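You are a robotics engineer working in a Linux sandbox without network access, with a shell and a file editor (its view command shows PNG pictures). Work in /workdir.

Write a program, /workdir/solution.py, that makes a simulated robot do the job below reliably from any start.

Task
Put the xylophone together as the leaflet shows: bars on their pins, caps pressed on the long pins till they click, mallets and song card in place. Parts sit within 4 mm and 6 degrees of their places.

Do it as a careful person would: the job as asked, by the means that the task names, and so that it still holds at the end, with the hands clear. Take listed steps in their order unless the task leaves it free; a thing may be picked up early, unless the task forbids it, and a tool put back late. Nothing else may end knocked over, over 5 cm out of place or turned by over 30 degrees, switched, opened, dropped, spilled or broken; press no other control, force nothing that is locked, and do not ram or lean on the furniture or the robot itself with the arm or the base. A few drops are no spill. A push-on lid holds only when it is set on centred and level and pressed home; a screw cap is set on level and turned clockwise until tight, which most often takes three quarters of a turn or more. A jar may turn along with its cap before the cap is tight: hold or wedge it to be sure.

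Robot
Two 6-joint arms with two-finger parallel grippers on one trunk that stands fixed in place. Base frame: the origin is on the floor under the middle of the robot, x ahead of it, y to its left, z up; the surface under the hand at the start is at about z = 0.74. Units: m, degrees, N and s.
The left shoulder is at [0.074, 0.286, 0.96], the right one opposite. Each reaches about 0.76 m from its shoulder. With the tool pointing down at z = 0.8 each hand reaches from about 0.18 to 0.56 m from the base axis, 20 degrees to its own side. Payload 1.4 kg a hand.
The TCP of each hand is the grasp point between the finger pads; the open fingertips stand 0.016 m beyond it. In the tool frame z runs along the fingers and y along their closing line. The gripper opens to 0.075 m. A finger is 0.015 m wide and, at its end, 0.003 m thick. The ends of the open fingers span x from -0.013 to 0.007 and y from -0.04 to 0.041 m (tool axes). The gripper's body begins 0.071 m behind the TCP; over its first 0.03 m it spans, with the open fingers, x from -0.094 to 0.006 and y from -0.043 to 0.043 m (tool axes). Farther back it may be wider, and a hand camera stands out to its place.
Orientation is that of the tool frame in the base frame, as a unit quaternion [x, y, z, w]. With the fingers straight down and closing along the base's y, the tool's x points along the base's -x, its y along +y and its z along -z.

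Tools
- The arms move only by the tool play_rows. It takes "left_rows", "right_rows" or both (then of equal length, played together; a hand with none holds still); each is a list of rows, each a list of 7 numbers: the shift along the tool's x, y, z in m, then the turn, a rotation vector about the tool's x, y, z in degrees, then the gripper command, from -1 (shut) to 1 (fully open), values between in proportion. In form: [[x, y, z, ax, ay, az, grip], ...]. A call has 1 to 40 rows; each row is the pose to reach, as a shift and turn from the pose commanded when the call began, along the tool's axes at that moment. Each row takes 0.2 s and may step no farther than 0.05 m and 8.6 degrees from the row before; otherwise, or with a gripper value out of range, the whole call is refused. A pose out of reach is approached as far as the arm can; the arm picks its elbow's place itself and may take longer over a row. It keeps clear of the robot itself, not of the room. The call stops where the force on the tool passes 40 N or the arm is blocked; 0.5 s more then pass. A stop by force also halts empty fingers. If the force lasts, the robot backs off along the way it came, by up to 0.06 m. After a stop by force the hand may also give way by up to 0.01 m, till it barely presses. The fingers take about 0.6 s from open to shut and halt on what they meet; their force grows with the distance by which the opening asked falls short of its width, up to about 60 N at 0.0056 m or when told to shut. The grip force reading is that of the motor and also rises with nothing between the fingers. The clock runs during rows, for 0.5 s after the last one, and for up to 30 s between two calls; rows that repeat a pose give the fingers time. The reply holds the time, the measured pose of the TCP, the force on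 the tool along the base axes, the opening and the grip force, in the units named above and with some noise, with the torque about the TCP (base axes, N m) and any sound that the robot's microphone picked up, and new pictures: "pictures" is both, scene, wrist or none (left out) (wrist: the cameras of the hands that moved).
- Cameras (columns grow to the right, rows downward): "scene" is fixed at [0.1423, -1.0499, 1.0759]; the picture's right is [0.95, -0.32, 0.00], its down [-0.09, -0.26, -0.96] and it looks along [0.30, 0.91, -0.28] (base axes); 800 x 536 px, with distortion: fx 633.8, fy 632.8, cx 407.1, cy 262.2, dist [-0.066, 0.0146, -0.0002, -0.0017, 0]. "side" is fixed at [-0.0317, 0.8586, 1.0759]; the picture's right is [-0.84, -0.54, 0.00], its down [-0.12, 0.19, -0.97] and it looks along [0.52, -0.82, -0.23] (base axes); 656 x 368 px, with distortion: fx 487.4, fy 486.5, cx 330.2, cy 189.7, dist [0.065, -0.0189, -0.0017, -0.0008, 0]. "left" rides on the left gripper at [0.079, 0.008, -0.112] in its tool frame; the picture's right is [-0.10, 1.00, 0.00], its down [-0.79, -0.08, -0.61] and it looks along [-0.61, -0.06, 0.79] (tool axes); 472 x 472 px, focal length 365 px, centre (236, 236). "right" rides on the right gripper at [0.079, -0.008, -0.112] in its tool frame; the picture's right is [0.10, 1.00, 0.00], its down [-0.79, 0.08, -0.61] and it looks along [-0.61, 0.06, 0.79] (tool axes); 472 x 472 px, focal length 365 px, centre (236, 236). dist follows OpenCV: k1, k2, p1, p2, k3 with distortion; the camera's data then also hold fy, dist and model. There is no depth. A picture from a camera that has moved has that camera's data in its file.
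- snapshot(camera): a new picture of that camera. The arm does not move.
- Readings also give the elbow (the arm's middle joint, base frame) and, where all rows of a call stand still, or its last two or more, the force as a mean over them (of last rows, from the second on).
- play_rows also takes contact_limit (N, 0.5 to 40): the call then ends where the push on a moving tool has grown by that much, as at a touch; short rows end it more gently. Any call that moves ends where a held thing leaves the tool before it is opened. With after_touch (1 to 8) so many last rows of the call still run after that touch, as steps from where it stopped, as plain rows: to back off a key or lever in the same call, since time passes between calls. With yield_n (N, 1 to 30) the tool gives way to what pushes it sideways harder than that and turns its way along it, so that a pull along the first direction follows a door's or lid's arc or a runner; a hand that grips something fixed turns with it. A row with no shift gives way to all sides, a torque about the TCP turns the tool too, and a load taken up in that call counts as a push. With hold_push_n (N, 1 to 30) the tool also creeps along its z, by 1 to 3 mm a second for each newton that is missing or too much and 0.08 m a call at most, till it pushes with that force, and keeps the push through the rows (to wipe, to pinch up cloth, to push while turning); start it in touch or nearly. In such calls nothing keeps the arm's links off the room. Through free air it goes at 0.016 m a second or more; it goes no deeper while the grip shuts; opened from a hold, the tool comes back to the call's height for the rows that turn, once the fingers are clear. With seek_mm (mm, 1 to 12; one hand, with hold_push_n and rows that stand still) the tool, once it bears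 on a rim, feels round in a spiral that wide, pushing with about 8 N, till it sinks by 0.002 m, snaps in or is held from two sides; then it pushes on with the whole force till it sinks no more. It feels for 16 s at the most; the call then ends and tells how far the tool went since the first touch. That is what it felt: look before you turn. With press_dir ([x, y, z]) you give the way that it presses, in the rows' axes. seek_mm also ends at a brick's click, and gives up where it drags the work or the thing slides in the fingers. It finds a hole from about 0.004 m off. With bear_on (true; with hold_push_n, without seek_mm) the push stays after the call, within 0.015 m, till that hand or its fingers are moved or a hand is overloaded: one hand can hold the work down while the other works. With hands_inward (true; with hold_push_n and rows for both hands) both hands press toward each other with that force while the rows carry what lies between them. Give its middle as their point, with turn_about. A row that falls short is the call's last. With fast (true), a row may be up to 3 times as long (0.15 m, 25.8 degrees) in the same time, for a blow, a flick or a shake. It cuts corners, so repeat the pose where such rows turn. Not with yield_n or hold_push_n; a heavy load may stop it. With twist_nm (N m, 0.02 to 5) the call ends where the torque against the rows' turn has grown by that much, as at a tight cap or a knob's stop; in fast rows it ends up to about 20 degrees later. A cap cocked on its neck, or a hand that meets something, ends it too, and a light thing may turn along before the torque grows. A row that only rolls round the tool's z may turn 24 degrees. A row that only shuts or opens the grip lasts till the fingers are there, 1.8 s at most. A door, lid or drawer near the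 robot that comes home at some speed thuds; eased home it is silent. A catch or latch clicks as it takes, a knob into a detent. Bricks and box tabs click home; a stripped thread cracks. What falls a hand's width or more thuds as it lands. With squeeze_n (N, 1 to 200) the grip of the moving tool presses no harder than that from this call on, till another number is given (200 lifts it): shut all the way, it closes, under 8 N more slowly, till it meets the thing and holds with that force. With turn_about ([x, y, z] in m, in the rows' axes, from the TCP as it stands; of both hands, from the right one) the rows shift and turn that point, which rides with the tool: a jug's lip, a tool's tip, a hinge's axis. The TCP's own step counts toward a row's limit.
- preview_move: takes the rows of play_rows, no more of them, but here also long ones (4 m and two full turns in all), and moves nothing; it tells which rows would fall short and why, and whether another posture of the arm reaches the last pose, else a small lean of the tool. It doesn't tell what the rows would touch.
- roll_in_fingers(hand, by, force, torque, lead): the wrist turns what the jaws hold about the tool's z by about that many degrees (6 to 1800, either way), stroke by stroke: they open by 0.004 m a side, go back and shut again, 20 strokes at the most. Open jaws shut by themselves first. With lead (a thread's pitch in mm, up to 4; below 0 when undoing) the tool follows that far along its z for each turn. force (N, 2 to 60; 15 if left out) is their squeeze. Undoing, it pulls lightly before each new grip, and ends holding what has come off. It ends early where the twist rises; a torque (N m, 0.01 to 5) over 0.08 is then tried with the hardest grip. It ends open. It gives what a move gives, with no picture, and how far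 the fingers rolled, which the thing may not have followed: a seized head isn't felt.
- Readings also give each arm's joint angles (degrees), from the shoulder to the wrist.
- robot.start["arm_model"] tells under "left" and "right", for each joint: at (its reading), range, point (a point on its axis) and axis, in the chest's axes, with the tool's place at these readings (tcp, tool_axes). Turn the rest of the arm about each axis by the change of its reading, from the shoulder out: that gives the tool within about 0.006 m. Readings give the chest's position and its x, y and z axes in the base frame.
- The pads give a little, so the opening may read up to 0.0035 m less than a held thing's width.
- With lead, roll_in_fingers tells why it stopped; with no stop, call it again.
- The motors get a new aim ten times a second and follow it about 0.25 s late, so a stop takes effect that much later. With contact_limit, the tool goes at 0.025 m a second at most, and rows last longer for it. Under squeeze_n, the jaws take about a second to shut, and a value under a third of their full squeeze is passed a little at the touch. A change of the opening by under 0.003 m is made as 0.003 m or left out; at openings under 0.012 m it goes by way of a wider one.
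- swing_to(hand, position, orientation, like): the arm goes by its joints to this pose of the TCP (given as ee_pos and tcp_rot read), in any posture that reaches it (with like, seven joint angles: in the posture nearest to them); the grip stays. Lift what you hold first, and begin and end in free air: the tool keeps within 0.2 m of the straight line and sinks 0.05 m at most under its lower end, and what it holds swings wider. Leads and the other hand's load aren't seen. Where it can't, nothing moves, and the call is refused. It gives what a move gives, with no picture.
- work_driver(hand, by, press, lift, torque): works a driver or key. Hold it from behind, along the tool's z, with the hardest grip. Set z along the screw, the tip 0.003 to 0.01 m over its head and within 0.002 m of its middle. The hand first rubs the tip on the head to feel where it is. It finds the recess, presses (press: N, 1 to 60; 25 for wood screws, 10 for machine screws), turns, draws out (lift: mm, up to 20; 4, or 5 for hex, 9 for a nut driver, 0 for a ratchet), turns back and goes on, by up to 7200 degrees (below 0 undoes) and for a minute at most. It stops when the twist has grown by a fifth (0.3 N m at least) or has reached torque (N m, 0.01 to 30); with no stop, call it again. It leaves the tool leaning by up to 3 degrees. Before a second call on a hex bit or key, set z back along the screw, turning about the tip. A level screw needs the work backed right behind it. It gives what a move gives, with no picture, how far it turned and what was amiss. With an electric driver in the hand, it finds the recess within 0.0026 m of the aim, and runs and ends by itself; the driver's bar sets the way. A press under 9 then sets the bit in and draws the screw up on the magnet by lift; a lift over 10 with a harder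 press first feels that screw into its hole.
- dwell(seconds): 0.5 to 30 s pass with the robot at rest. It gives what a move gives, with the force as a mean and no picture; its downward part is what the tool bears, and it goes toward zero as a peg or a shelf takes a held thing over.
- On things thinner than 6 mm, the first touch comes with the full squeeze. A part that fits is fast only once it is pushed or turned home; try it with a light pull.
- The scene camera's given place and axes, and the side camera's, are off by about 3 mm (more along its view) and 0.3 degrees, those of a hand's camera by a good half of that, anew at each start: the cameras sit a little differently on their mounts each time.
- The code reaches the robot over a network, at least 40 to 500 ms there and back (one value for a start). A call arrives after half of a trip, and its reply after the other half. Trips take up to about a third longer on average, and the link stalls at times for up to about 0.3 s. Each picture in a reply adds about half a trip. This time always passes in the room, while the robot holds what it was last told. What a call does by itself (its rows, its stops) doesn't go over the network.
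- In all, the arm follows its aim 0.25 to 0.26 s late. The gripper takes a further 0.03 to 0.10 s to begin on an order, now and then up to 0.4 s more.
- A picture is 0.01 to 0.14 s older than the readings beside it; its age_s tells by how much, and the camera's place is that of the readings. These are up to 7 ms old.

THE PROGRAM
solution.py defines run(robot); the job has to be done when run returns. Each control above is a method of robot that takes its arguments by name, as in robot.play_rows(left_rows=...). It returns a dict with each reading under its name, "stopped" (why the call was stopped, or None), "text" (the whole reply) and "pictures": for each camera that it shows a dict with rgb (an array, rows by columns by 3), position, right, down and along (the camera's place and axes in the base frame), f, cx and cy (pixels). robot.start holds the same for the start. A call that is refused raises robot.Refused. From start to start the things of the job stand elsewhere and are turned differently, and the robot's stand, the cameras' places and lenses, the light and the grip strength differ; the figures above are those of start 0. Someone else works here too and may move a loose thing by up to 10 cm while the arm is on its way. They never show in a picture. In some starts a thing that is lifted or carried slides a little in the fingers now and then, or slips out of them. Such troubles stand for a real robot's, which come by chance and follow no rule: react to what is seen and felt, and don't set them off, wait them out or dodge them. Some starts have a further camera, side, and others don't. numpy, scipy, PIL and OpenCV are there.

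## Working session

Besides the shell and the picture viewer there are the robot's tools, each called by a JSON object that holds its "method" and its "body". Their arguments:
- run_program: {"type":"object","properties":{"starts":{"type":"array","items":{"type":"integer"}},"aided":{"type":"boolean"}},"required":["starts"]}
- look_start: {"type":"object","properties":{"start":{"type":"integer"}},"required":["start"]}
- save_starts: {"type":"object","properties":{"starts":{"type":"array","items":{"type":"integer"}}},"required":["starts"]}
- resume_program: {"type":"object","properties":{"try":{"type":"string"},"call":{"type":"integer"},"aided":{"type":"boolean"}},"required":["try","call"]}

Start 0 reads:
clock: 0.0
left_ee_pos: [0.2643, 0.0616, 1.0098]
left_tcp_rot: [0.004, 1.0, -0.007, 0.0]
left_ft_force: [0.0, 0.1, 0.0]
left_ft_torque: [-0.01, 0.0, 0.01]
left_opening: 0.075
left_grip_force: 0.1
left_joint angles: [43.6, 16.0, 0.0, 79.5, 84.0, 89.4, 43.1]
left_elbow: [0.127, 0.236, 1.214]
right_ee_pos: [0.3572, -0.2317, 0.9838]
right_tcp_rot: [-0.004, 1.0, 0.005, 0.002]
right_ft_force: [1.5, -0.7, -0.5]
right_ft_torque: [0.0, -0.01, -0.01]
right_opening: 0.075
right_grip_force: 0.1
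right_joint angles: [11.1, 16.4, 0.0, 84.9, 78.4, 89.4, 10.7]
right_elbow: [0.1529, -0.282, 1.2131]
chest position: [-0.0001, -0.0001, 0.96]
chest axes: [[1.0, 0.0, 0.0], [0.0, 1.0, 0.0], [0.0, 0.0, 1.0]]
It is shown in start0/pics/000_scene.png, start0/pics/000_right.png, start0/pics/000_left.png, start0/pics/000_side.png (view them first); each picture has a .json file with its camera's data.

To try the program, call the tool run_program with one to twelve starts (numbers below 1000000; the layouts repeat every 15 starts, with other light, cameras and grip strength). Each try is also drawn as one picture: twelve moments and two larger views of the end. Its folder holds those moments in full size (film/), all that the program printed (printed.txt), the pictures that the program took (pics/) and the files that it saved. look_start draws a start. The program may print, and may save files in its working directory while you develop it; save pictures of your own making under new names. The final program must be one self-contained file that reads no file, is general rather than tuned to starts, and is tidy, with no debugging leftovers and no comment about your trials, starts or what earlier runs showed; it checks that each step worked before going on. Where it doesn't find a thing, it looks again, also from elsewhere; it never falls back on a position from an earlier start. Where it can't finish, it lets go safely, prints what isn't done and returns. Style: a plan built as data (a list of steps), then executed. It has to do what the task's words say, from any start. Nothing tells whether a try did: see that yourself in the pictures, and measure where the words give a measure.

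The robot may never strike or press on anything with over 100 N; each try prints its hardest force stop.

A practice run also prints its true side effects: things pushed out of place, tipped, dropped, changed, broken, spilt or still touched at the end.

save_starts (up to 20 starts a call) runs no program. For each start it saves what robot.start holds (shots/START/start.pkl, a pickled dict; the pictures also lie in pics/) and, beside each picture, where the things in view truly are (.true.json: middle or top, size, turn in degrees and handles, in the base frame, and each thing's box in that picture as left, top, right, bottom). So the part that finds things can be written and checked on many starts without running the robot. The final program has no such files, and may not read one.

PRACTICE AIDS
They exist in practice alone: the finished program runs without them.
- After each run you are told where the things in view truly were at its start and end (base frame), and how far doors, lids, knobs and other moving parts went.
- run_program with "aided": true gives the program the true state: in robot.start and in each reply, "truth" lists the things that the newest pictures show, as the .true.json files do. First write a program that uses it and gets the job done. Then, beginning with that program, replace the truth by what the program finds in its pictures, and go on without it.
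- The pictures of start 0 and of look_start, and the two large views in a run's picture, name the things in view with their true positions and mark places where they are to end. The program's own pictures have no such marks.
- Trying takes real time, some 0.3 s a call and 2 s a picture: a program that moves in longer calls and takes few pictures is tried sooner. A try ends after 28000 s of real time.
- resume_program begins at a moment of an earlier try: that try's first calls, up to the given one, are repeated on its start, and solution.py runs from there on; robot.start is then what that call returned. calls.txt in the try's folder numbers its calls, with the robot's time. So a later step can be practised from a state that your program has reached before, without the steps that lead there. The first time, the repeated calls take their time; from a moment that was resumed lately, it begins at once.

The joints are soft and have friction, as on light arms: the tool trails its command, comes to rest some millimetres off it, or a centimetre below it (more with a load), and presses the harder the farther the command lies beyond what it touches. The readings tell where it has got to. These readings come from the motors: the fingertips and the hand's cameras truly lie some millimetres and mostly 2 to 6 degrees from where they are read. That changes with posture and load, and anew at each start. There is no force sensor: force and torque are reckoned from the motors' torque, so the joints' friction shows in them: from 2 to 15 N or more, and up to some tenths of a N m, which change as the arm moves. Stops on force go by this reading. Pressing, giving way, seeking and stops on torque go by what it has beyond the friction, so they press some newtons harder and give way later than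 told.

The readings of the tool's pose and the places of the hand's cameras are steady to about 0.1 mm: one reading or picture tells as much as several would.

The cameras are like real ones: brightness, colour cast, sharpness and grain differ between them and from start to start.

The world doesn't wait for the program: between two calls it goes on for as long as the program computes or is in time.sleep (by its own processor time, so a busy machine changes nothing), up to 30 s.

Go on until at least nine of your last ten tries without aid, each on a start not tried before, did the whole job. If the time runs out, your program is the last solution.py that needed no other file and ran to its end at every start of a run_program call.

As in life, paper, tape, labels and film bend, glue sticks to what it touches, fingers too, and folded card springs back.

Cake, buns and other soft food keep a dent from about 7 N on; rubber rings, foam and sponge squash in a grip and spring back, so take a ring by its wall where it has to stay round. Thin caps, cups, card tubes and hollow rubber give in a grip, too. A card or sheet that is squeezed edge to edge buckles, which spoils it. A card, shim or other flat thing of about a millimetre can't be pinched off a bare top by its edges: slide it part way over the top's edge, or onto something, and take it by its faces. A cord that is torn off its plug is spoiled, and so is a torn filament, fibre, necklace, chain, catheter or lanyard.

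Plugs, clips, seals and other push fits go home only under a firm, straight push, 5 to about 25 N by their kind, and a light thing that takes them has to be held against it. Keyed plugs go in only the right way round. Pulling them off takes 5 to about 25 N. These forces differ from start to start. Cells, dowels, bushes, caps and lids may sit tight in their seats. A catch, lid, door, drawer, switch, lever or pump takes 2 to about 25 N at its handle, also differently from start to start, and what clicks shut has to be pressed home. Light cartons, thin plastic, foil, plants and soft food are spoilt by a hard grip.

```bash
cd /workdir; ls -laR . | head -50; cat start0/pics/*.json; nproc; free -g; python3 -c "import cv2, scipy, numpy; print(cv2.__version__, scipy.__version__, numpy.__version__)"
```

```text
.:
total 16
drwxr-xr-x  4 agent agent 4096 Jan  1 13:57 .
drwxr-xr-x 22 root  root  4096 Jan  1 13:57 ..
drwxr-xr-x  2 agent agent 4096 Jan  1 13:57 pics
drwxr-xr-x  3 agent agent 4096 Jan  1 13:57 start0

./pics:
total 8
drwxr-xr-x 2 agent agent 4096 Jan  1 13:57 .
drwxr-xr-x 4 agent agent 4096 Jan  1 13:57 ..

./start0:
total 12
drwxr-xr-x 3 agent agent 4096 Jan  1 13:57 .
drwxr-xr-x 4 agent agent 4096 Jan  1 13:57 ..
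drwxr-xr-x 2 agent agent 4096 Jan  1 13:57 pics

./start0/pics:
total 1492
drwxr-xr-x 2 agent agent   4096 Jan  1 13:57 .
drwxr-xr-x 3 agent agent   4096 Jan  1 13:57 ..
-rw-r--r-- 1 agent agent    198 Jan  1  1970 000_left.json
-rw-r--r-- 1 agent agent 261986 Jan  1  1970 000_left.png
-rw-r--r-- 1 agent agent    196 Jan  1  1970 000_right.json
-rw-r--r-- 1 agent agent 289128 Jan  1  1970 000_right.png
-rw-r--r-- 1 agent agent    277 Jan  1  1970 000_scene.json
-rw-r--r-- 1 agent agent 572016 Jan  1  1970 000_scene.png
-rw-r--r-- 1 agent agent    277 Jan  1  1970 000_side.json
-rw-r--r-- 1 agent agent 374468 Jan  1  1970 000_side.png
{"position": [0.185, 0.0712, 1.1224], "right": [0.1089, 0.9939, -0.0143], "down": [0.7861, -0.0773, 0.6133], "along": [0.6084, -0.0781, -0.7897], "f": 364.8, "cx": 236.0, "cy": 236.0, "age_s": 0.02}{"position": [0.2781, -0.2416, 1.0957], "right": [-0.102, 0.9948, 0.0099], "down": [0.7843, 0.0744, 0.616], "along": [0.612, 0.0706, -0.7877], "f": 364.8, "cx": 236.0, "cy": 236.0, "age_s": 0.028}{"position": [0.1423, -1.0499, 1.0759], "right": [0.9482, -0.3176, 0.0], "down": [-0.0882, -0.2635, -0.9606], "along": [0.305, 0.9109, -0.2779], "f": 633.8, "cx": 407.1, "cy": 262.2, "fy": 632.8, "dist": [-0.066, 0.0146, -0.0002, -0.0017, 0], "model": "radial", "age_s": 0.034}{"position": [-0.0317, 0.8586, 1.0759], "right": [-0.8423, -0.5389, 0.0], "down": [-0.123, 0.1922, -0.9736], "along": [0.5247, -0.8201, -0.2282], "f": 487.4, "cx": 330.2, "cy": 189.7, "fy": 486.5, "dist": [0.065, -0.0189, -0.0017, -0.0008, 0], "model": "radial", "age_s": 0.03}2
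               total        used        free      shared  buff/cache   available
Mem:               3           0           3           0           0           3
Swap:              0           0           0
4.12.0 1.16.1 2.3.5
```

View /workdir/start0/pics/000_scene.png

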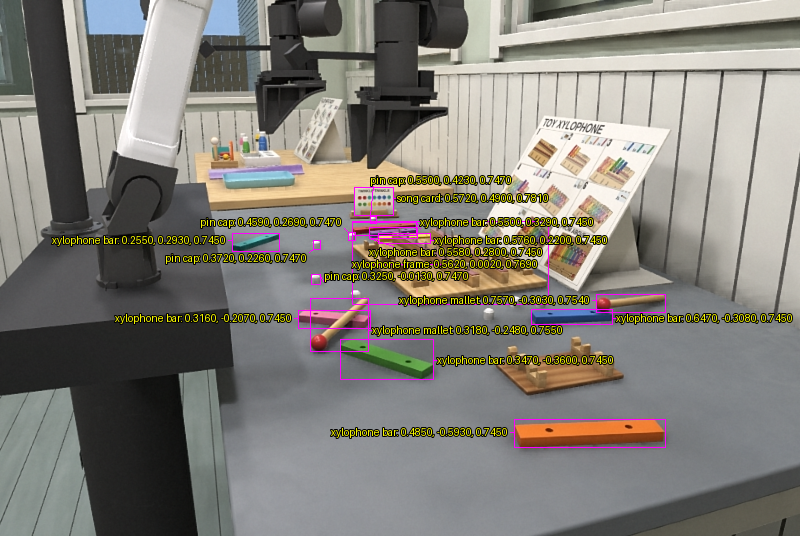

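View /workdir/start0/pics/000_right.png

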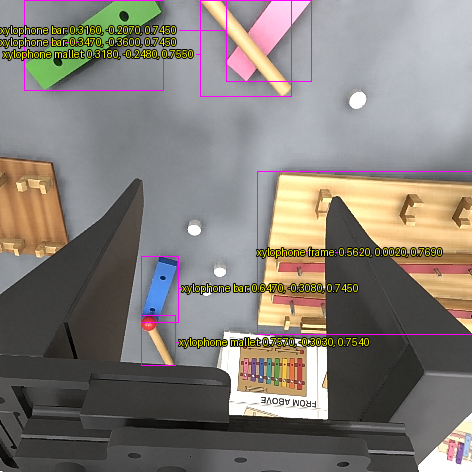

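View /workdir/start0/pics/000_left.png

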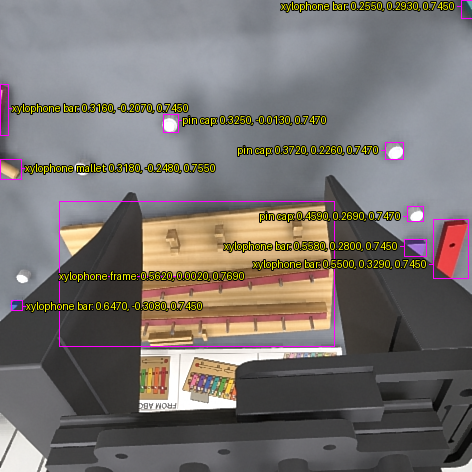

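View /workdir/start0/pics/000_side.png

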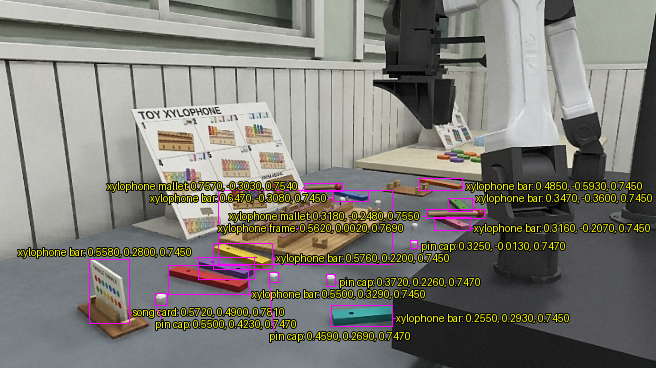

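{"method": "save_starts", "body": {"starts": [0,1,2,3,4,5,6,7,8,9,10,11,12,13,14]}}

```text
shots/0: start.pkl, pics/000_scene.true.json, pics/000_right.true.json, pics/000_left.true.json, pics/000_side.true.json
shots/1: start.pkl, pics/000_scene.true.json, pics/000_right.true.json, pics/000_left.true.json, pics/000_side.true.json
shots/2: start.pkl, pics/000_scene.true.json, pics/000_right.true.json, pics/000_left.true.json, pics/000_side.true.json
shots/3: start.pkl, pics/000_scene.true.json, pics/000_right.true.json, pics/000_left.true.json, pics/000_side.true.json
shots/4: start.pkl, pics/000_scene.true.json, pics/000_right.true.json, pics/000_left.true.json, pics/000_side.true.json
shots/5: start.pkl, pics/000_scene.true.json, pics/000_right.true.json, pics/000_left.true.json, pics/000_side.true.json
shots/6: start.pkl, pics/000_scene.true.json, pics/000_right.true.json, pics/000_left.true.json, pics/000_side.true.json
shots/7: start.pkl, pics/000_scene.true.json, pics/000_right.true.json, pics/000_left.true.json, pics/000_side.true.json
shots/8: start.pkl, pics/000_scene.true.json, pics/000_right.true.json, pics/000_left.true.json, pics/000_side.true.json
shots/9: start.pkl, pics/000_scene.true.json, pics/000_right.true.json, pics/000_left.true.json, pics/000_side.true.json
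shots/10: start.pkl, pics/000_scene.true.json, pics/000_right.true.json, pics/000_left.true.json, pics/000_side.true.json
shots/11: start.pkl, pics/000_scene.true.json, pics/000_right.true.json, pics/000_left.true.json, pics/000_side.true.json
shots/12: start.pkl, pics/000_scene.true.json, pics/000_right.true.json, pics/000_left.true.json, pics/000_side.true.json
shots/13: start.pkl, pics/000_scene.true.json, pics/000_right.true.json, pics/000_left.true.json, pics/000_side.true.json
shots/14: start.pkl, pics/000_scene.true.json, pics/000_right.true.json, pics/000_left.true.json, pics/000_side.true.json
```

```bash
cd /workdir; ls -la shots/0 shots/0/pics; cat shots/0/pics/000_scene.true.json; echo; python3 -c "
import pickle
d=pickle.load(open('shots/0/start.pkl','rb'))
for k,v in d.items():
    if k=='pictures':
        for c,p in v.items(): print(c,{a:(b.shape if a=='rgb' else b) for a,b in p.items()})
    else: print(k,repr(v))
"
```

```text
shots/0:
total 3288
drwxr-xr-x  3 agent agent    4096 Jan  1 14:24 .
drwxr-xr-x 17 agent agent    4096 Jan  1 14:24 ..
drwxr-xr-x  2 agent agent    4096 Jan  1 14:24 pics
-rw-r--r--  1 agent agent 3352567 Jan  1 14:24 start.pkl

shots/0/pics:
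total 1488
drwxr-xr-x 2 agent agent   4096 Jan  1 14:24 .
drwxr-xr-x 3 agent agent   4096 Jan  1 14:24 ..
-rw-r--r-- 1 agent agent    198 Jan  1  1970 000_left.json
-rw-r--r-- 1 agent agent 252389 Jan  1  1970 000_left.png
-rw-r--r-- 1 agent agent   2599 Jan  1  1970 000_left.true.json
-rw-r--r-- 1 agent agent    196 Jan  1  1970 000_right.json
-rw-r--r-- 1 agent agent 293512 Jan  1  1970 000_right.png
-rw-r--r-- 1 agent agent   2487 Jan  1  1970 000_right.true.json
-rw-r--r-- 1 agent agent    277 Jan  1  1970 000_scene.json
-rw-r--r-- 1 agent agent 567605 Jan  1  1970 000_scene.png
-rw-r--r-- 1 agent agent   2787 Jan  1  1970 000_scene.true.json
-rw-r--r-- 1 agent agent    277 Jan  1  1970 000_side.json
-rw-r--r-- 1 agent agent 360579 Jan  1  1970 000_side.png
-rw-r--r-- 1 agent agent   2786 Jan  1  1970 000_side.true.json
{"time_s": 0.0, "things": [{"name": "xylophone frame", "centre": [0.562, 0.002, 0.769], "size": [0.35, 0.24, 0.058], "yaw": -87.0, "tilt": 0, "foot_top_z": [0.74, 0.798], "box": [352, 221, 548, 304]}, {"name": "xylophone bar", "centre": [0.55, 0.329, 0.745], "size": [0.024, 0.15, 0.011], "yaw": -85.0, "tilt": 0, "foot_top_z": [0.74, 0.751], "box": [352, 222, 416, 235]}, {"name": "xylophone bar", "centre": [0.485, -0.593, 0.745], "size": [0.024, 0.143, 0.011], "yaw": 75.0, "tilt": 0, "foot_top_z": [0.74, 0.751], "box": [514, 419, 665, 447]}, {"name": "xylophone bar", "centre": [0.576, 0.22, 0.745], "size": [0.024, 0.136, 0.011], "yaw": -96.0, "tilt": 0, "foot_top_z": [0.74, 0.751], "box": [378, 233, 430, 243]}, {"name": "xylophone bar", "centre": [0.347, -0.36, 0.745], "size": [0.024, 0.129, 0.011], "yaw": 35.0, "tilt": 0, "foot_top_z": [0.74, 0.751], "box": [340, 339, 433, 379]}, {"name": "xylophone bar", "centre": [0.255, 0.293, 0.745], "size": [0.024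, 0.122, 0.011], "yaw": 133.0, "tilt": 0, "foot_top_z": [0.74, 0.751], "box": [232, 233, 279, 251]}, {"name": "xylophone bar", "centre": [0.647, -0.308, 0.745], "size": [0.024, 0.115, 0.011], "yaw": -103.0, "tilt": 0, "foot_top_z": [0.74, 0.751], "box": [531, 309, 612, 324]}, {"name": "xylophone bar", "centre": [0.558, 0.28, 0.745], "size": [0.024, 0.108, 0.011], "yaw": -89.0, "tilt": 0, "foot_top_z": [0.74, 0.751], "box": [369, 227, 417, 238]}, {"name": "xylophone bar", "centre": [0.316, -0.207, 0.745], "size": [0.024, 0.101, 0.011], "yaw": 57.0, "tilt": 0, "foot_top_z": [0.74, 0.751], "box": [298, 310, 370, 328]}, {"name": "xylophone mallet", "centre": [0.757, -0.303, 0.754], "size": [0.154, 0.021, 0.021], "yaw": -166.0, "tilt": 6, "foot_top_z": [0.735, 0.773], "box": [596, 294, 665, 312]}, {"name": "xylophone mallet", "centre": [0.318, -0.248, 0.755], "size": [0.154, 0.021, 0.021], "yaw": -130.0, "tilt": 4, "foot_top_z": [0.739, 0.771], "box": [310, 298, 368, 351]}, {"name": "song card", "centre": [0.572, 0.49, 0.781], "size": [0.1, 0.004, 0.07], "yaw": -12.0, "tilt": 2, "foot_top_z": [0.746, 0.816], "box": [354, 187, 393, 215]}, {"name": "pin cap", "centre": [0.372, 0.226, 0.747], "size": [0.015, 0.015, 0.014], "yaw": -89.0, "tilt": 0, "foot_top_z": [0.74, 0.754], "box": [313, 240, 320, 249]}, {"name": "pin cap", "centre": [0.55, 0.423, 0.747], "size": [0.015, 0.015, 0.014], "yaw": 32.0, "tilt": 0, "foot_top_z": [0.74, 0.754], "box": [370, 216, 376, 223]}, {"name": "pin cap", "centre": [0.325, -0.013, 0.747], "size": [0.015, 0.015, 0.014], "yaw": 26.0, "tilt": 0, "foot_top_z": [0.74, 0.754], "box": [311, 274, 320, 284]}, {"name": "pin cap", "centre": [0.459, 0.269, 0.747], "size": [0.015, 0.015, 0.014], "yaw": 141.0, "tilt": 0, "foot_top_z": [0.74, 0.754], "box": [348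, 232, 355, 240]}]}
stopped None
text 'clock: 0.0\nleft_ee_pos: [0.2643, 0.0616, 1.0098]\nleft_tcp_rot: [0.004, 1.0, -0.007, 0.0]\nleft_ft_force: [0.0, 0.1, 0.0]\nleft_ft_torque: [-0.01, 0.0, 0.01]\nleft_opening: 0.075\nleft_grip_force: 0.1\nleft_joint angles: [43.6, 16.0, 0.0, 79.5, 84.0, 89.4, 43.1]\nleft_elbow: [0.127, 0.236, 1.214]\nright_ee_pos: [0.3572, -0.2317, 0.9838]\nright_tcp_rot: [-0.004, 1.0, 0.005, 0.002]\nright_ft_force: [1.5, -0.7, -0.5]\nright_ft_torque: [0.0, -0.01, -0.01]\nright_opening: 0.075\nright_grip_force: 0.1\nright_joint angles: [11.1, 16.4, 0.0, 84.9, 78.4, 89.4, 10.7]\nright_elbow: [0.1529, -0.282, 1.2131]\nchest position: [-0.0001, -0.0001, 0.96]\nchest axes: [[1.0, 0.0, 0.0], [0.0, 1.0, 0.0], [0.0, 0.0, 1.0]]'
clock 0.0
left_ee_pos [0.2643, 0.0616, 1.0098]
left_tcp_rot [0.004, 1.0, -0.007, 0.0]
left_ft_force [0.0, 0.1, 0.0]
left_ft_torque [-0.01, 0.0, 0.01]
left_opening 0.075
left_grip_force 0.1
left_joint angles [43.6, 16.0, 0.0, 79.5, 84.0, 89.4, 43.1]
left_elbow [0.127, 0.236, 1.214]
right_ee_pos [0.3572, -0.2317, 0.9838]
right_tcp_rot [-0.004, 1.0, 0.005, 0.002]
right_ft_force [1.5, -0.7, -0.5]
right_ft_torque [0.0, -0.01, -0.01]
right_opening 0.075
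right_grip_force 0.1
right_joint angles [11.1, 16.4, 0.0, 84.9, 78.4, 89.4, 10.7]
right_elbow [0.1529, -0.282, 1.2131]
chest position [-0.0001, -0.0001, 0.96]
chest axes [[1.0, 0.0, 0.0], [0.0, 1.0, 0.0], [0.0, 0.0, 1.0]]
scene {'position': array([ 0.1423, -1.0499,  1.0759]), 'right': array([ 0.9482, -0.3176,  0.    ]), 'down': array([-0.0882, -0.2635, -0.9606]), 'along': array([ 0.305 ,  0.9109, -0.2779]), 'f': 633.8, 'cx': 407.1, 'cy': 262.2, 'fy': 632.8, 'dist': array([-0.066 ,  0.0146, -0.0002, -0.0017,  0.    ]), 'model': 'radial', 'age_s': 0.034, 'rgb': (536, 800, 3)}
right {'position': array([ 0.2781, -0.2416,  1.0957]), 'right': array([-0.102 ,  0.9948,  0.0099]), 'down': array([0.7843, 0.0744, 0.616 ]), 'along': array([ 0.612 ,  0.0706, -0.7877]), 'f': 364.8, 'cx': 236.0, 'cy': 236.0, 'age_s': 0.028, 'rgb': (472, 472, 3)}
left {'position': array([0.185 , 0.0712, 1.1224]), 'right': array([ 0.1089,  0.9939, -0.0143]), 'down': array([ 0.7861, -0.0773,  0.6133]), 'along': array([ 0.6084, -0.0781, -0.7897]), 'f': 364.8, 'cx': 236.0, 'cy': 236.0, 'age_s': 0.02, 'rgb': (472, 472, 3)}
side {'position': array([-0.0317,  0.8586,  1.0759]), 'right': array([-0.8423, -0.5389,  0.    ]), 'down': array([-0.123 ,  0.1922, -0.9736]), 'along': array([ 0.5247, -0.8201, -0.2282]), 'f': 487.4, 'cx': 330.2, 'cy': 189.7, 'fy': 486.5, 'dist': array([ 0.065 , -0.0189, -0.0017, -0.0008,  0.    ]), 'model': 'radial', 'age_s': 0.03, 'rgb': (368, 656, 3)}
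arm_model {'left': {'at': [43.59, 15.97, 0.0, 79.5, 83.97, 89.39, 43.07], 'range': [[-148.0, 173.0], [-88.0, 118.0], [0.0, 0.0], [2.0, 175.0], [-88.0, 88.0], [2.0, 178.0], [-118.0, 118.0]], 'point': [[0.06, 0.3, -0.0409], [0.0745, 0.2862, 0.0], [0.0745, 0.2862, 0.0], [0.1271, 0.2361, 0.2538], [0.3079, 0.064, 0.2902], [0.337, 0.0363, 0.2166], [0.3084, 0.063, 0.1809]], 'axis': [[0.0, 0.0, -1.0], [0.6895, 0.7243, 0.0], [0.0, 0.0, 0.0], [0.6895, 0.7243, 0.0], [0.6895, 0.7243, 0.0], [0.7243, -0.6895, 0.0098], [0.0002, 0.0144, 0.9999]], 'slides': [False, False, False, False, False, False, False], 'tcp': [0.2644, 0.0615, 0.0499], 'tool_axes': [[-1.0, 0.0091, 0.0001], [0.0091, 0.9999, -0.0144], [-0.0002, -0.0144, -0.9999]]}, 'right': {'at': [11.09, 16.4, 0.0, 84.85, 78.42, 89.44, 10.68], 'range': [[-148.0, 173.0], [-88.0, 118.0], [0.0, 0.0], [2.0, 175.0], [-88.0, 88.0], [2.0, 178.0], [-118.0, 118.0]], 'point': [[0.06, -0.3, -0.0409], [0.0796, -0.2961, 0.0], [0.0796, -0.2961, 0.0], [0.1528, -0.2818, 0.2533], [0.4001, -0.2333, 0.2643], [0.4393, -0.2256, 0.1905], [0.4006, -0.2329, 0.155]], 'axis': [[0.0, 0.0, 1.0], [-0.1924, 0.9813, 0.0], [0.0, 0.0, 0.0], [-0.1924, 0.9813, 0.0], [-0.1924, 0.9813, 0.0], [-0.9813, -0.1924, -0.0057], [0.0037, 0.0106, -0.9999]], 'slides': [False, False, False, False, False, False, False], 'tcp': [0.3571, -0.2318, 0.0238], 'tool_axes': [[-1.0, -0.0071, -0.0038], [-0.0072, 0.9999, 0.0106], [0.0037, 0.0106, -0.9999]]}}
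```

```bash
cd /workdir; mkdir -p tmp; python3 -c "
import cv2
im=cv2.imread('shots/0/pics/000_scene.png')
cv2.imwrite('tmp/a.png',cv2.resize(im[100:330,460:700],None,fx=5,fy=5,interpolation=cv2.INTER_CUBIC))
im=cv2.imread('shots/0/pics/000_scene.png')
cv2.imwrite('tmp/b.png',cv2.resize(im[160:460,220:700],None,fx=3,fy=3,interpolation=cv2.INTER_CUBIC))
"
```

```text
(no output)
```

View /workdir/tmp/a.png

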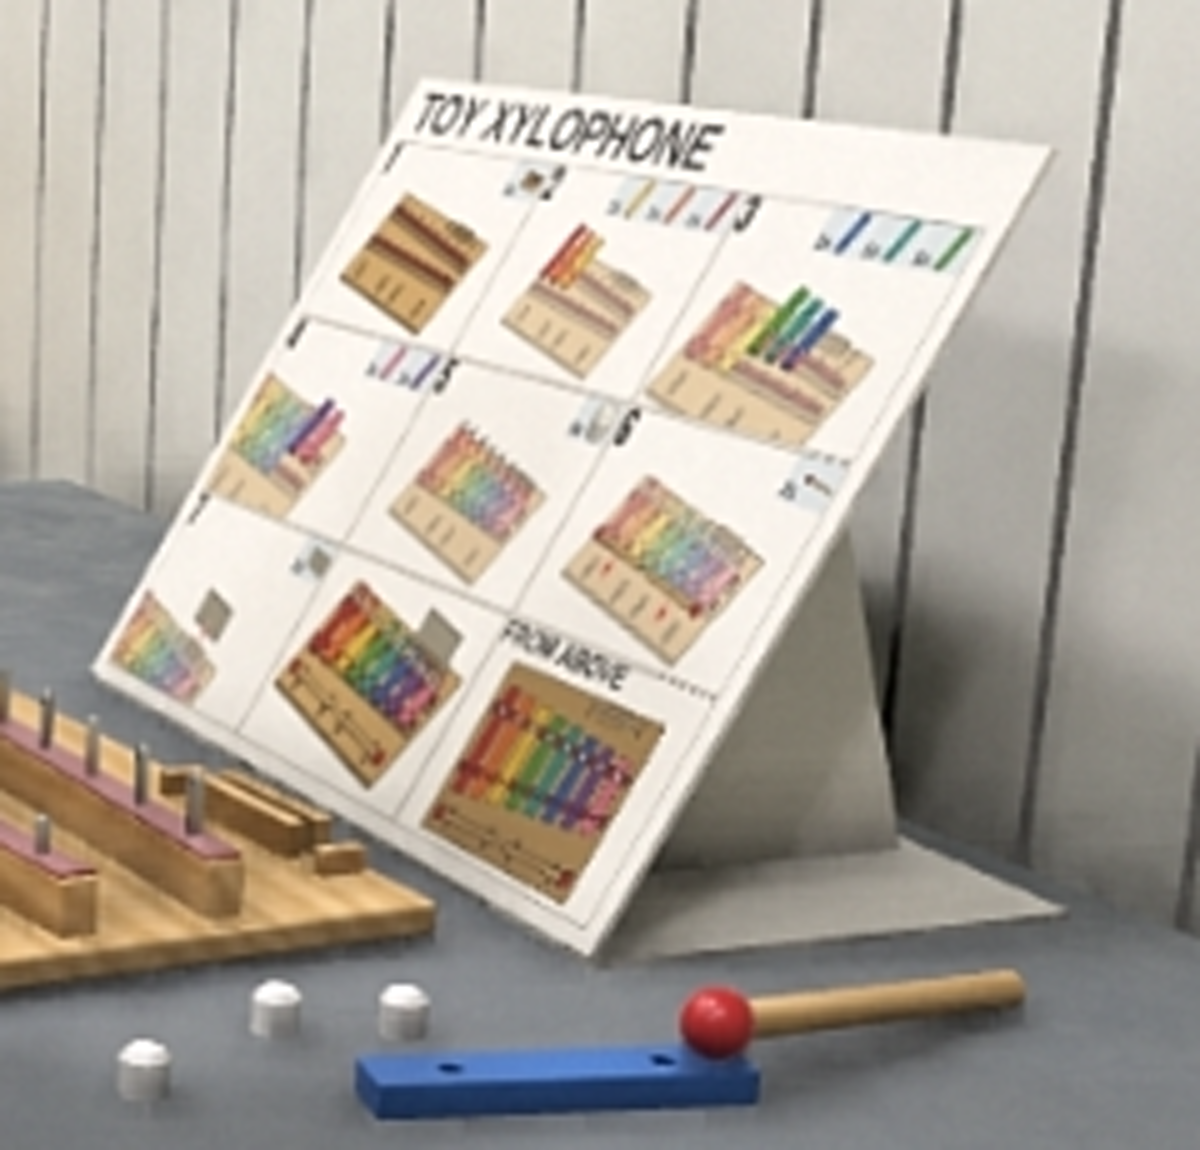

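View /workdir/tmp/b.png

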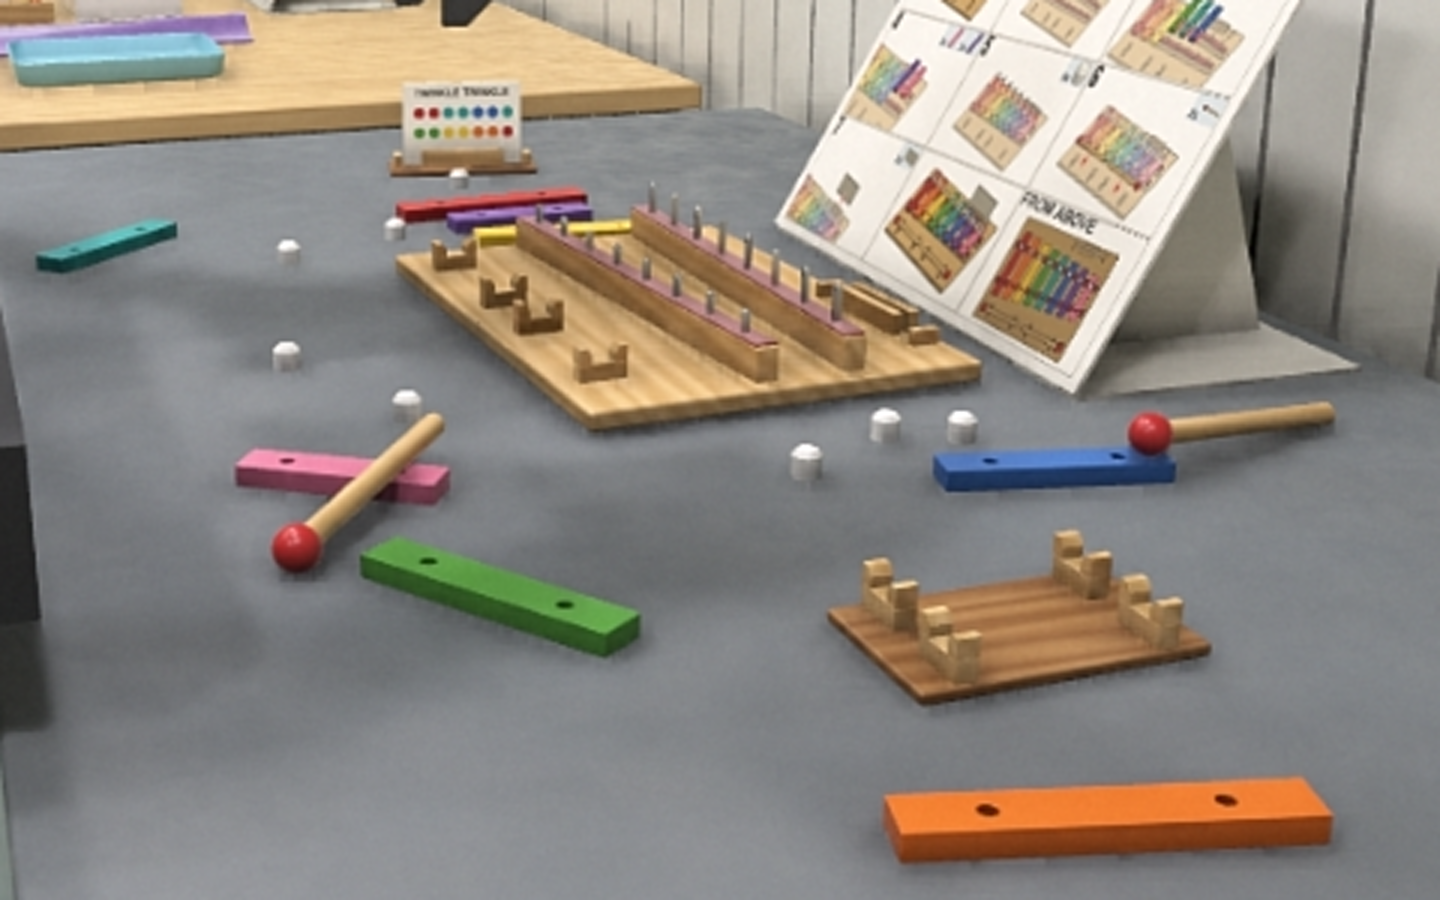

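```bash
cd /workdir; python3 -c "
import cv2, numpy as np
for k in range(4):
    ims=[cv2.imread(f'shots/{s}/pics/000_scene.png') for s in range(4*k,min(4*k+4,15))]
    print([i.shape for i in ims])
    H=max(i.shape[0] for i in ims);W=max(i.shape[1] for i in ims)
    o=np.zeros((2*H,2*W,3),np.uint8)
    for j,i in enumerate(ims): o[j//2*H:j//2*H+i.shape[0], j%2*W:j%2*W+i.shape[1]]=i
    cv2.imwrite(f'tmp/m{k}.png',o)
"
python3 -c "
import json,glob,pickle
for s in range(15):
    d=pickle.load(open(f'/workdir/shots/{s}/start.pkl','rb'))
    print('==',s,d['left_ee_pos'],d['right_ee_pos'],d['chest position'],[(c,p['rgb'].shape[:2],round(p['f']),p['position'].round(2).tolist()) for c,p in d['pictures'].items()])
    T={}
    for f in glob.glob(f'/workdir/shots/{s}/pics/*.true.json'):
        for t in json.load(open(f))['things']:
            T[(t['name'],tuple(t['centre']))]=t
    for k in sorted(T,key=lambda k:(k[0],-T[k]['size'][1])):
        t=T[k]
        if 'cap' in k[0]: continue
        print(k[0].split()[-1],t['centre'],t['size'][1] if 'bar' in k[0] else '',t['yaw'],t['tilt'] or '',end=' | ')
    print('\n caps',[T[k]['centre'] for k in T if 'cap' in k[0]])
"
```

```text
[(536, 800, 3), (536, 800, 3), (536, 800, 3), (536, 800, 3)]
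[(536, 800, 3), (536, 800, 3), (536, 800, 3), (536, 800, 3)]
[(536, 800, 3), (536, 800, 3), (536, 800, 3), (536, 800, 3)]
[(536, 800, 3), (536, 800, 3), (536, 800, 3)]
== 0 [0.2643, 0.0616, 1.0098] [0.3572, -0.2317, 0.9838] [-0.0001, -0.0001, 0.96] [('scene', (536, 800), 634, [0.14, -1.05, 1.08]), ('right', (472, 472), 365, [0.28, -0.24, 1.1]), ('left', (472, 472), 365, [0.18, 0.07, 1.12]), ('side', (368, 656), 487, [-0.03, 0.86, 1.08])]
card [0.572, 0.49, 0.781]  -12.0 2 | bar [0.55, 0.329, 0.745] 0.15 -85.0  | bar [0.485, -0.593, 0.745] 0.143 75.0  | bar [0.576, 0.22, 0.745] 0.136 -96.0  | bar [0.347, -0.36, 0.745] 0.129 35.0  | bar [0.255, 0.293, 0.745] 0.122 133.0  | bar [0.647, -0.308, 0.745] 0.115 -103.0  | bar [0.558, 0.28, 0.745] 0.108 -89.0  | bar [0.316, -0.207, 0.745] 0.101 57.0  | frame [0.562, 0.002, 0.769]  -87.0  | mallet [0.757, -0.303, 0.754]  -166.0 6 | mallet [0.318, -0.248, 0.755]  -130.0 4 | 
 caps [[0.372, 0.226, 0.747], [0.55, 0.423, 0.747], [0.325, -0.013, 0.747], [0.459, 0.269, 0.747]]
== 1 [0.3234, 0.0907, 0.9601] [0.2375, -0.4913, 0.9861] [0.0, -0.0001, 0.9599] [('scene', (536, 800), 683, [0.0, -0.15, 2.27]), ('right', (472, 472), 365, [0.16, -0.5, 1.1]), ('left', (472, 472), 365, [0.24, 0.1, 1.07]), ('side', (368, 656), 424, [0.1, 0.93, 1.17])]
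card [0.405, 0.422, 0.781]  -9.0 2 | bar [0.591, 0.335, 0.745] 0.15 -90.0  | bar [0.616, -0.329, 0.745] 0.143 -96.0  | bar [0.521, 0.247, 0.745] 0.136 -95.0  | bar [0.434, -0.303, 0.745] 0.129 -131.0  | bar [0.762, 0.293, 0.745] 0.122 72.0  | bar [0.46, -0.575, 0.745] 0.115 -106.0  | bar [0.435, 0.533, 0.745] 0.108 -88.0  | bar [0.588, -0.267, 0.745] 0.101 -84.0  | frame [0.536, 0.0, 0.769]  -88.0  | mallet [0.388, -0.303, 0.754]  157.0 9 | mallet [0.55, -0.575, 0.751]  -59.0 1 | 
 caps [[0.337, 0.236, 0.747], [0.635, 0.21, 0.747], [0.294, 0.252, 0.747], [0.462, 0.316, 0.747]]
== 2 [0.2606, 0.4655, 0.9568] [0.2646, -0.4589, 0.9933] [-0.0001, 0.0, 0.96] [('scene', (536, 800), 683, [-0.01, 1.0, 1.11]), ('right', (472, 472), 365, [0.19, -0.46, 1.11]), ('left', (472, 472), 365, [0.18, 0.47, 1.07]), ('side', (368, 656), 438, [0.77, 1.04, 1.11])]
card [0.513, 0.622, 0.781]  -15.0 2 | bar [0.689, 0.47, 0.745] 0.15 -164.0  | bar [0.548, -0.222, 0.745] 0.143 -97.0  | bar [0.553, 0.366, 0.745] 0.136 -88.0  | bar [0.579, -0.103, 0.745] 0.129 -93.0  | bar [0.289, 0.43, 0.745] 0.122 85.0  | bar [0.572, -0.17, 0.745] 0.115 -88.0  | bar [0.49, 0.466, 0.745] 0.108 122.0  | bar [0.414, -0.293, 0.745] 0.101 149.0  | frame [0.53, 0.15, 0.769]  -90.0  | mallet [0.505, -0.375, 0.748]  179.0 2 | mallet [0.625, -0.207, 0.748]  -9.0 30 | 
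 caps [[0.37, 0.197, 0.747], [0.433, 0.382, 0.747], [0.585, 0.476, 0.747], [0.366, 0.507, 0.747]]
== 3 [0.276, 0.5722, 0.9609] [0.2882, -0.4185, 0.9578] [-0.0001, 0.0001, 0.96] [('scene', (536, 800), 657, [0.01, -0.3, 1.76]), ('right', (472, 472), 365, [0.21, -0.42, 1.07]), ('left', (472, 472), 365, [0.2, 0.58, 1.07]), ('side', (368, 656), 428, [0.69, 1.09, 1.23])]
card [0.526, 0.532, 0.781]  -8.0 2 | bar [0.366, 0.594, 0.745] 0.15 -81.0  | bar [0.642, -0.169, 0.745] 0.143 -77.0  | bar [0.597, 0.415, 0.745] 0.136 -113.0  | bar [0.404, -0.143, 0.745] 0.129 -75.0  | bar [0.396, 0.45, 0.745] 0.122 -158.0  | bar [0.706, -0.097, 0.745] 0.115 -76.0  | bar [0.665, 0.542, 0.745] 0.108 -144.0  | bar [0.442, 0.008, 0.745] 0.101 135.0  | frame [0.487, 0.22, 0.769]  -5.0  | mallet [0.626, -0.146, 0.755]  158.0 152 | mallet [0.511, -0.114, 0.749]  -65.0 120 | 
 caps [[0.473, 0.398, 0.747], [0.268, 0.405, 0.747], [0.558, 0.6, 0.747], [0.343, 0.669, 0.747]]
== 4 [0.2058, 0.5111, 0.9582] [0.2681, -0.0526, 0.9845] [0.0, 0.0, 0.96] [('scene', (536, 800), 607, [0.02, 1.14, 1.09]), ('right', (472, 472), 365, [0.19, -0.06, 1.1]), ('left', (472, 472), 365, [0.13, 0.52, 1.07]), ('side', (368, 656), 486, [0.69, -0.71, 1.09])]
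card [0.568, 0.678, 0.781]  -4.0 2 | bar [0.534, 0.519, 0.745] 0.15 -95.0  | bar [0.526, 0.024, 0.745] 0.143 45.0  | bar [0.524, 0.414, 0.745] 0.136 94.0  | bar [0.251, -0.15, 0.745] 0.129 -64.0  | bar [0.64, 0.459, 0.745] 0.122 91.0  | bar [0.579, -0.151, 0.745] 0.115 94.0  | bar [0.428, 0.643, 0.745] 0.108 -173.0  | bar [0.648, 0.013, 0.745] 0.101 -24.0  | frame [0.526, 0.247, 0.769]  180.0  | mallet [0.443, -0.002, 0.748]  102.0 150 | mallet [0.58, -0.196, 0.754]  -31.0 120 | 
 caps [[0.296, 0.512, 0.747], [0.225, 0.39, 0.747], [0.286, 0.37, 0.747], [0.535, 0.578, 0.747]]
== 5 [0.2819, 0.4272, 0.983] [0.3375, -0.2036, 0.9603] [-0.0, -0.0001, 0.96] [('scene', (536, 800), 633, [0.24, 1.02, 1.14]), ('right', (472, 472), 365, [0.26, -0.21, 1.07]), ('left', (472, 472), 365, [0.21, 0.43, 1.1]), ('side', (368, 656), 498, [0.63, -1.33, 1.46])]
card [0.571, 0.544, 0.781]  -12.0 2 | bar [0.433, 0.474, 0.745] 0.15 162.0  | bar [0.516, -0.54, 0.745] 0.143 150.0  | bar [0.497, 0.27, 0.745] 0.136 -93.0  | bar [0.328, -0.413, 0.745] 0.129 171.0  | bar [0.583, 0.407, 0.745] 0.122 72.0  | bar [0.652, -0.237, 0.745] 0.115 177.0  | bar [0.577, 0.333, 0.745] 0.108 -98.0  | bar [0.478, -0.285, 0.745] 0.101 135.0  | frame [0.523, 0.059, 0.769]  -90.0  | mallet [0.403, -0.435, 0.748]  -106.0 30 | mallet [0.675, -0.333, 0.748]  -173.0 2 | 
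 caps [[0.634, 0.289, 0.747], [0.373, 0.279, 0.747], [0.312, 0.208, 0.747], [0.411, 0.352, 0.747]]
== 6 [0.3496, 0.1866, 0.9599] [0.2677, -0.4515, 0.9575] [0.0001, 0.0001, 0.9598] [('scene', (536, 800), 586, [0.23, 0.32, 1.97]), ('right', (472, 472), 365, [0.19, -0.46, 1.07]), ('left', (472, 472), 365, [0.27, 0.19, 1.07]), ('side', (368, 656), 496, [-0.08, 1.06, 1.08])]
card [0.624, 0.666, 0.781]  26.0 2 | bar [0.65, 0.547, 0.745] 0.15 71.0  | bar [0.403, -0.135, 0.745] 0.143 -84.0  | bar [0.593, 0.425, 0.745] 0.136 -93.0  | bar [0.387, -0.245, 0.745] 0.129 -160.0  | bar [0.269, 0.609, 0.745] 0.122 162.0  | bar [0.661, -0.192, 0.745] 0.115 -156.0  | bar [0.5, 0.517, 0.745] 0.108 -105.0  | bar [0.578, -0.04, 0.745] 0.101 -94.0  | frame [0.548, 0.198, 0.769]  -95.0  | mallet [0.399, -0.084, 0.748]  -168.0 2 | mallet [0.605, -0.121, 0.748]  51.0 2 | 
 caps [[0.372, 0.25, 0.747], [0.335, 0.637, 0.747], [0.287, 0.441, 0.747], [0.28, 0.349, 0.747]]
== 7 [0.2732, 0.4463, 0.958] [0.2866, -0.1697, 1.0237] [0.0, -0.0002, 0.9601] [('scene', (536, 800), 633, [-0.02, -0.87, 1.18]), ('right', (472, 472), 365, [0.21, -0.18, 1.14]), ('left', (472, 472), 365, [0.2, 0.45, 1.07]), ('side', (368, 656), 423, [0.53, 1.16, 1.18])]
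card [0.515, 0.539, 0.781]  21.0 2 | bar [0.344, 0.34, 0.745] 0.15 81.0  | bar [0.31, -0.354, 0.745] 0.143 -2.0  | bar [0.592, 0.297, 0.745] 0.136 -86.0  | bar [0.507, -0.177, 0.745] 0.129 -52.0  | bar [0.641, 0.644, 0.745] 0.122 -106.0  | bar [0.726, -0.443, 0.745] 0.115 -121.0  | bar [0.516, 0.42, 0.745] 0.108 -107.0  | bar [0.461, -0.264, 0.745] 0.101 90.0  | frame [0.534, 0.081, 0.769]  -91.0  | mallet [0.487, -0.314, 0.748]  7.0 60 | mallet [0.488, -0.215, 0.754]  -143.0 6 | 
 caps [[0.375, 0.217, 0.747], [0.404, 0.514, 0.747], [0.64, 0.562, 0.747], [0.361, 0.453, 0.747]]
== 8 [0.3437, 0.1974, 0.9608] [0.268, -0.4524, 1.0033] [0.0, -0.0001, 0.9599] [('scene', (536, 800), 576, [0.09, 0.49, 1.74]), ('right', (472, 472), 365, [0.19, -0.46, 1.12]), ('left', (472, 472), 365, [0.26, 0.2, 1.07]), ('side', (368, 656), 498, [0.22, 1.01, 1.07])]
card [0.524, 0.559, 0.781]  -10.0 2 | bar [0.577, 0.395, 0.745] 0.15 -64.0  | bar [0.679, -0.271, 0.745] 0.143 88.0  | bar [0.542, 0.309, 0.745] 0.136 -86.0  | bar [0.556, -0.167, 0.745] 0.129 -86.0  | bar [0.667, 0.472, 0.745] 0.122 -89.0  | bar [0.569, -0.221, 0.745] 0.115 -94.0  | bar [0.427, 0.451, 0.745] 0.108 -17.0  | bar [0.587, -0.12, 0.745] 0.101 -93.0  | frame [0.538, 0.09, 0.769]  -88.0  | mallet [0.456, -0.26, 0.754]  -145.0 3 | mallet [0.72, -0.212, 0.754]  -133.0 6 | 
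 caps [[0.411, 0.304, 0.747], [0.374, 0.471, 0.747], [0.375, 0.373, 0.747], [0.522, 0.466, 0.747]]
== 9 [0.2359, 0.4947, 0.9581] [0.2842, -0.4302, 0.9577] [0.0001, 0.0001, 0.9601] [('scene', (536, 800), 600, [0.03, 0.17, 1.94]), ('right', (472, 472), 365, [0.21, -0.44, 1.07]), ('left', (472, 472), 365, [0.16, 0.5, 1.07]), ('side', (368, 656), 443, [0.45, 1.14, 1.3])]
card [0.538, 0.638, 0.781]  -19.0 2 | bar [0.313, 0.476, 0.745] 0.15 142.0  | bar [0.71, -0.153, 0.745] 0.143 -51.0  | bar [0.543, 0.347, 0.745] 0.136 -94.0  | bar [0.319, 0.014, 0.745] 0.129 172.0  | bar [0.737, 0.584, 0.745] 0.122 -166.0  | bar [0.537, -0.189, 0.745] 0.115 71.0  | bar [0.514, 0.508, 0.745] 0.108 22.0  | bar [0.568, -0.094, 0.745] 0.101 -79.0  | frame [0.542, 0.135, 0.769]  -92.0  | mallet [0.737, -0.133, 0.757]  22.0  | mallet [0.504, -0.18, 0.757]  -170.0  | 
 caps [[0.378, 0.37, 0.747], [0.509, 0.413, 0.747], [0.67, 0.462, 0.747], [0.299, 0.26, 0.747]]
== 10 [0.3163, 0.1137, 0.9606] [0.3313, -0.2142, 0.9837] [-0.0002, -0.0, 0.9599] [('scene', (536, 800), 460, [0.65, -0.11, 2.01]), ('right', (472, 472), 365, [0.25, -0.22, 1.1]), ('left', (472, 472), 365, [0.24, 0.12, 1.07]), ('side', (368, 656), 490, [-0.05, 1.02, 1.22])]
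card [0.632, 0.518, 0.781]  27.0 2 | bar [0.645, 0.643, 0.745] 0.15 -106.0  | bar [0.636, -0.294, 0.745] 0.143 -89.0  | bar [0.766, 0.348, 0.745] 0.136 -84.0  | bar [0.376, -0.307, 0.745] 0.129 -102.0  | bar [0.493, 0.388, 0.745] 0.122 5.0  | bar [0.367, -0.163, 0.745] 0.115 173.0  | bar [0.264, 0.369, 0.745] 0.108 169.0  | bar [0.542, -0.165, 0.745] 0.101 -178.0  | frame [0.524, 0.131, 0.769]  -90.0  | mallet [0.359, -0.147, 0.757]  170.0 6 | mallet [0.548, -0.45, 0.748]  -118.0 2 | 
 caps [[0.369, -0.001, 0.747], [0.441, 0.442, 0.747], [0.376, 0.348, 0.747], [0.562, 0.386, 0.747]]
== 11 [0.2775, 0.4386, 0.9589] [0.3395, -0.1993, 0.9617] [-0.0001, 0.0, 0.96] [('scene', (536, 800), 621, [0.19, 0.15, 1.98]), ('right', (472, 472), 365, [0.26, -0.21, 1.07]), ('left', (472, 472), 365, [0.2, 0.45, 1.07]), ('side', (368, 656), 498, [0.77, -1.28, 1.29])]
card [0.576, 0.497, 0.781]  6.0 2 | bar [0.568, 0.395, 0.745] 0.15 73.0  | bar [0.74, -0.332, 0.745] 0.143 14.0  | bar [0.59, 0.197, 0.745] 0.136 -5.0  | bar [0.471, -0.232, 0.745] 0.129 -83.0  | bar [0.308, 0.307, 0.745] 0.122 72.0  | bar [0.373, -0.16, 0.745] 0.115 -53.0  | bar [0.491, 0.62, 0.745] 0.108 -19.0  | bar [0.618, -0.156, 0.745] 0.101 -81.0  | frame [0.355, 0.045, 0.769]  1.0  | mallet [0.491, -0.243, 0.757]  128.0  | mallet [0.453, -0.486, 0.748]  -32.0 2 | 
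 caps [[0.407, 0.274, 0.747], [0.644, 0.155, 0.747], [0.635, 0.307, 0.747], [0.552, 0.291, 0.747]]
== 12 [0.26, 0.468, 0.9571] [0.2986, -0.1452, 1.0131] [-0.0001, -0.0, 0.96] [('scene', (536, 800), 615, [0.19, 1.03, 1.1]), ('right', (472, 472), 365, [0.22, -0.16, 1.13]), ('left', (472, 472), 365, [0.18, 0.47, 1.07]), ('side', (368, 656), 465, [0.23, -0.97, 1.1])]
card [0.549, 0.55, 0.781]  4.0 2 | bar [0.57, 0.471, 0.745] 0.15 -90.0  | bar [0.574, -0.232, 0.745] 0.143 -85.0  | bar [0.579, 0.369, 0.745] 0.136 -88.0  | bar [0.501, -0.181, 0.745] 0.129 -85.0  | bar [0.351, 0.522, 0.745] 0.122 -2.0  | bar [0.564, -0.458, 0.745] 0.115 -159.0  | bar [0.537, 0.423, 0.745] 0.108 -96.0  | bar [0.518, -0.106, 0.745] 0.101 120.0  | frame [0.547, 0.148, 0.769]  -91.0  | mallet [0.372, -0.11, 0.748]  166.0 2 | mallet [0.643, -0.181, 0.753]  -91.0 6 | 
 caps [[0.35, 0.225, 0.747], [0.302, 0.374, 0.747], [0.348, 0.268, 0.747], [0.429, 0.368, 0.747]]
== 13 [0.2849, 0.4241, 0.9582] [0.2309, -0.494, 0.9594] [0.0, -0.0, 0.9601] [('scene', (536, 800), 680, [0.24, 0.94, 1.08]), ('right', (472, 472), 365, [0.15, -0.5, 1.07]), ('left', (472, 472), 365, [0.21, 0.43, 1.07]), ('side', (368, 656), 474, [0.19, -0.99, 1.08])]
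card [0.438, 0.465, 0.781]  -3.0 2 | bar [0.561, 0.33, 0.745] 0.15 -87.0  | bar [0.35, -0.347, 0.745] 0.143 -106.0  | bar [0.566, 0.223, 0.745] 0.136 -84.0  | bar [0.534, -0.273, 0.745] 0.129 101.0  | bar [0.493, 0.403, 0.745] 0.122 -93.0  | bar [0.57, -0.324, 0.745] 0.115 -92.0  | bar [0.533, 0.28, 0.745] 0.108 -89.0  | bar [0.349, -0.488, 0.745] 0.101 -147.0  | frame [0.543, -0.004, 0.769]  -87.0  | mallet [0.38, -0.305, 0.754]  -131.0 6 | mallet [0.603, -0.28, 0.756]  -25.0 24 | 
 caps [[0.544, 0.448, 0.747], [0.595, 0.422, 0.747], [0.316, 0.09, 0.747], [0.311, 0.17, 0.747]]
== 14 [0.2888, 0.4168, 0.9589] [0.2897, -0.1629, 0.9925] [0.0001, -0.0, 0.96] [('scene', (536, 800), 683, [-0.06, -0.17, 2.28]), ('right', (472, 472), 365, [0.21, -0.17, 1.1]), ('left', (472, 472), 365, [0.21, 0.42, 1.07]), ('side', (368, 656), 498, [-0.08, -0.97, 1.19])]
card [0.487, 0.449, 0.781]  8.0 2 | bar [0.497, 0.55, 0.745] 0.15 -90.0  | bar [0.594, -0.576, 0.745] 0.143 -65.0  | bar [0.579, 0.245, 0.745] 0.136 -81.0  | bar [0.659, -0.348, 0.745] 0.129 45.0  | bar [0.588, 0.341, 0.745] 0.122 51.0  | bar [0.508, -0.32, 0.745] 0.115 -62.0  | bar [0.444, 0.258, 0.745] 0.108 -45.0  | bar [0.32, -0.182, 0.745] 0.101 -116.0  | frame [0.53, 0.0, 0.769]  -90.0  | mallet [0.388, -0.333, 0.748]  154.0 30 | mallet [0.553, -0.565, 0.748]  -152.0 2 | 
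 caps [[0.28, 0.363, 0.747], [0.421, 0.373, 0.747], [0.284, 0.095, 0.747], [0.722, 0.362, 0.747]]
```

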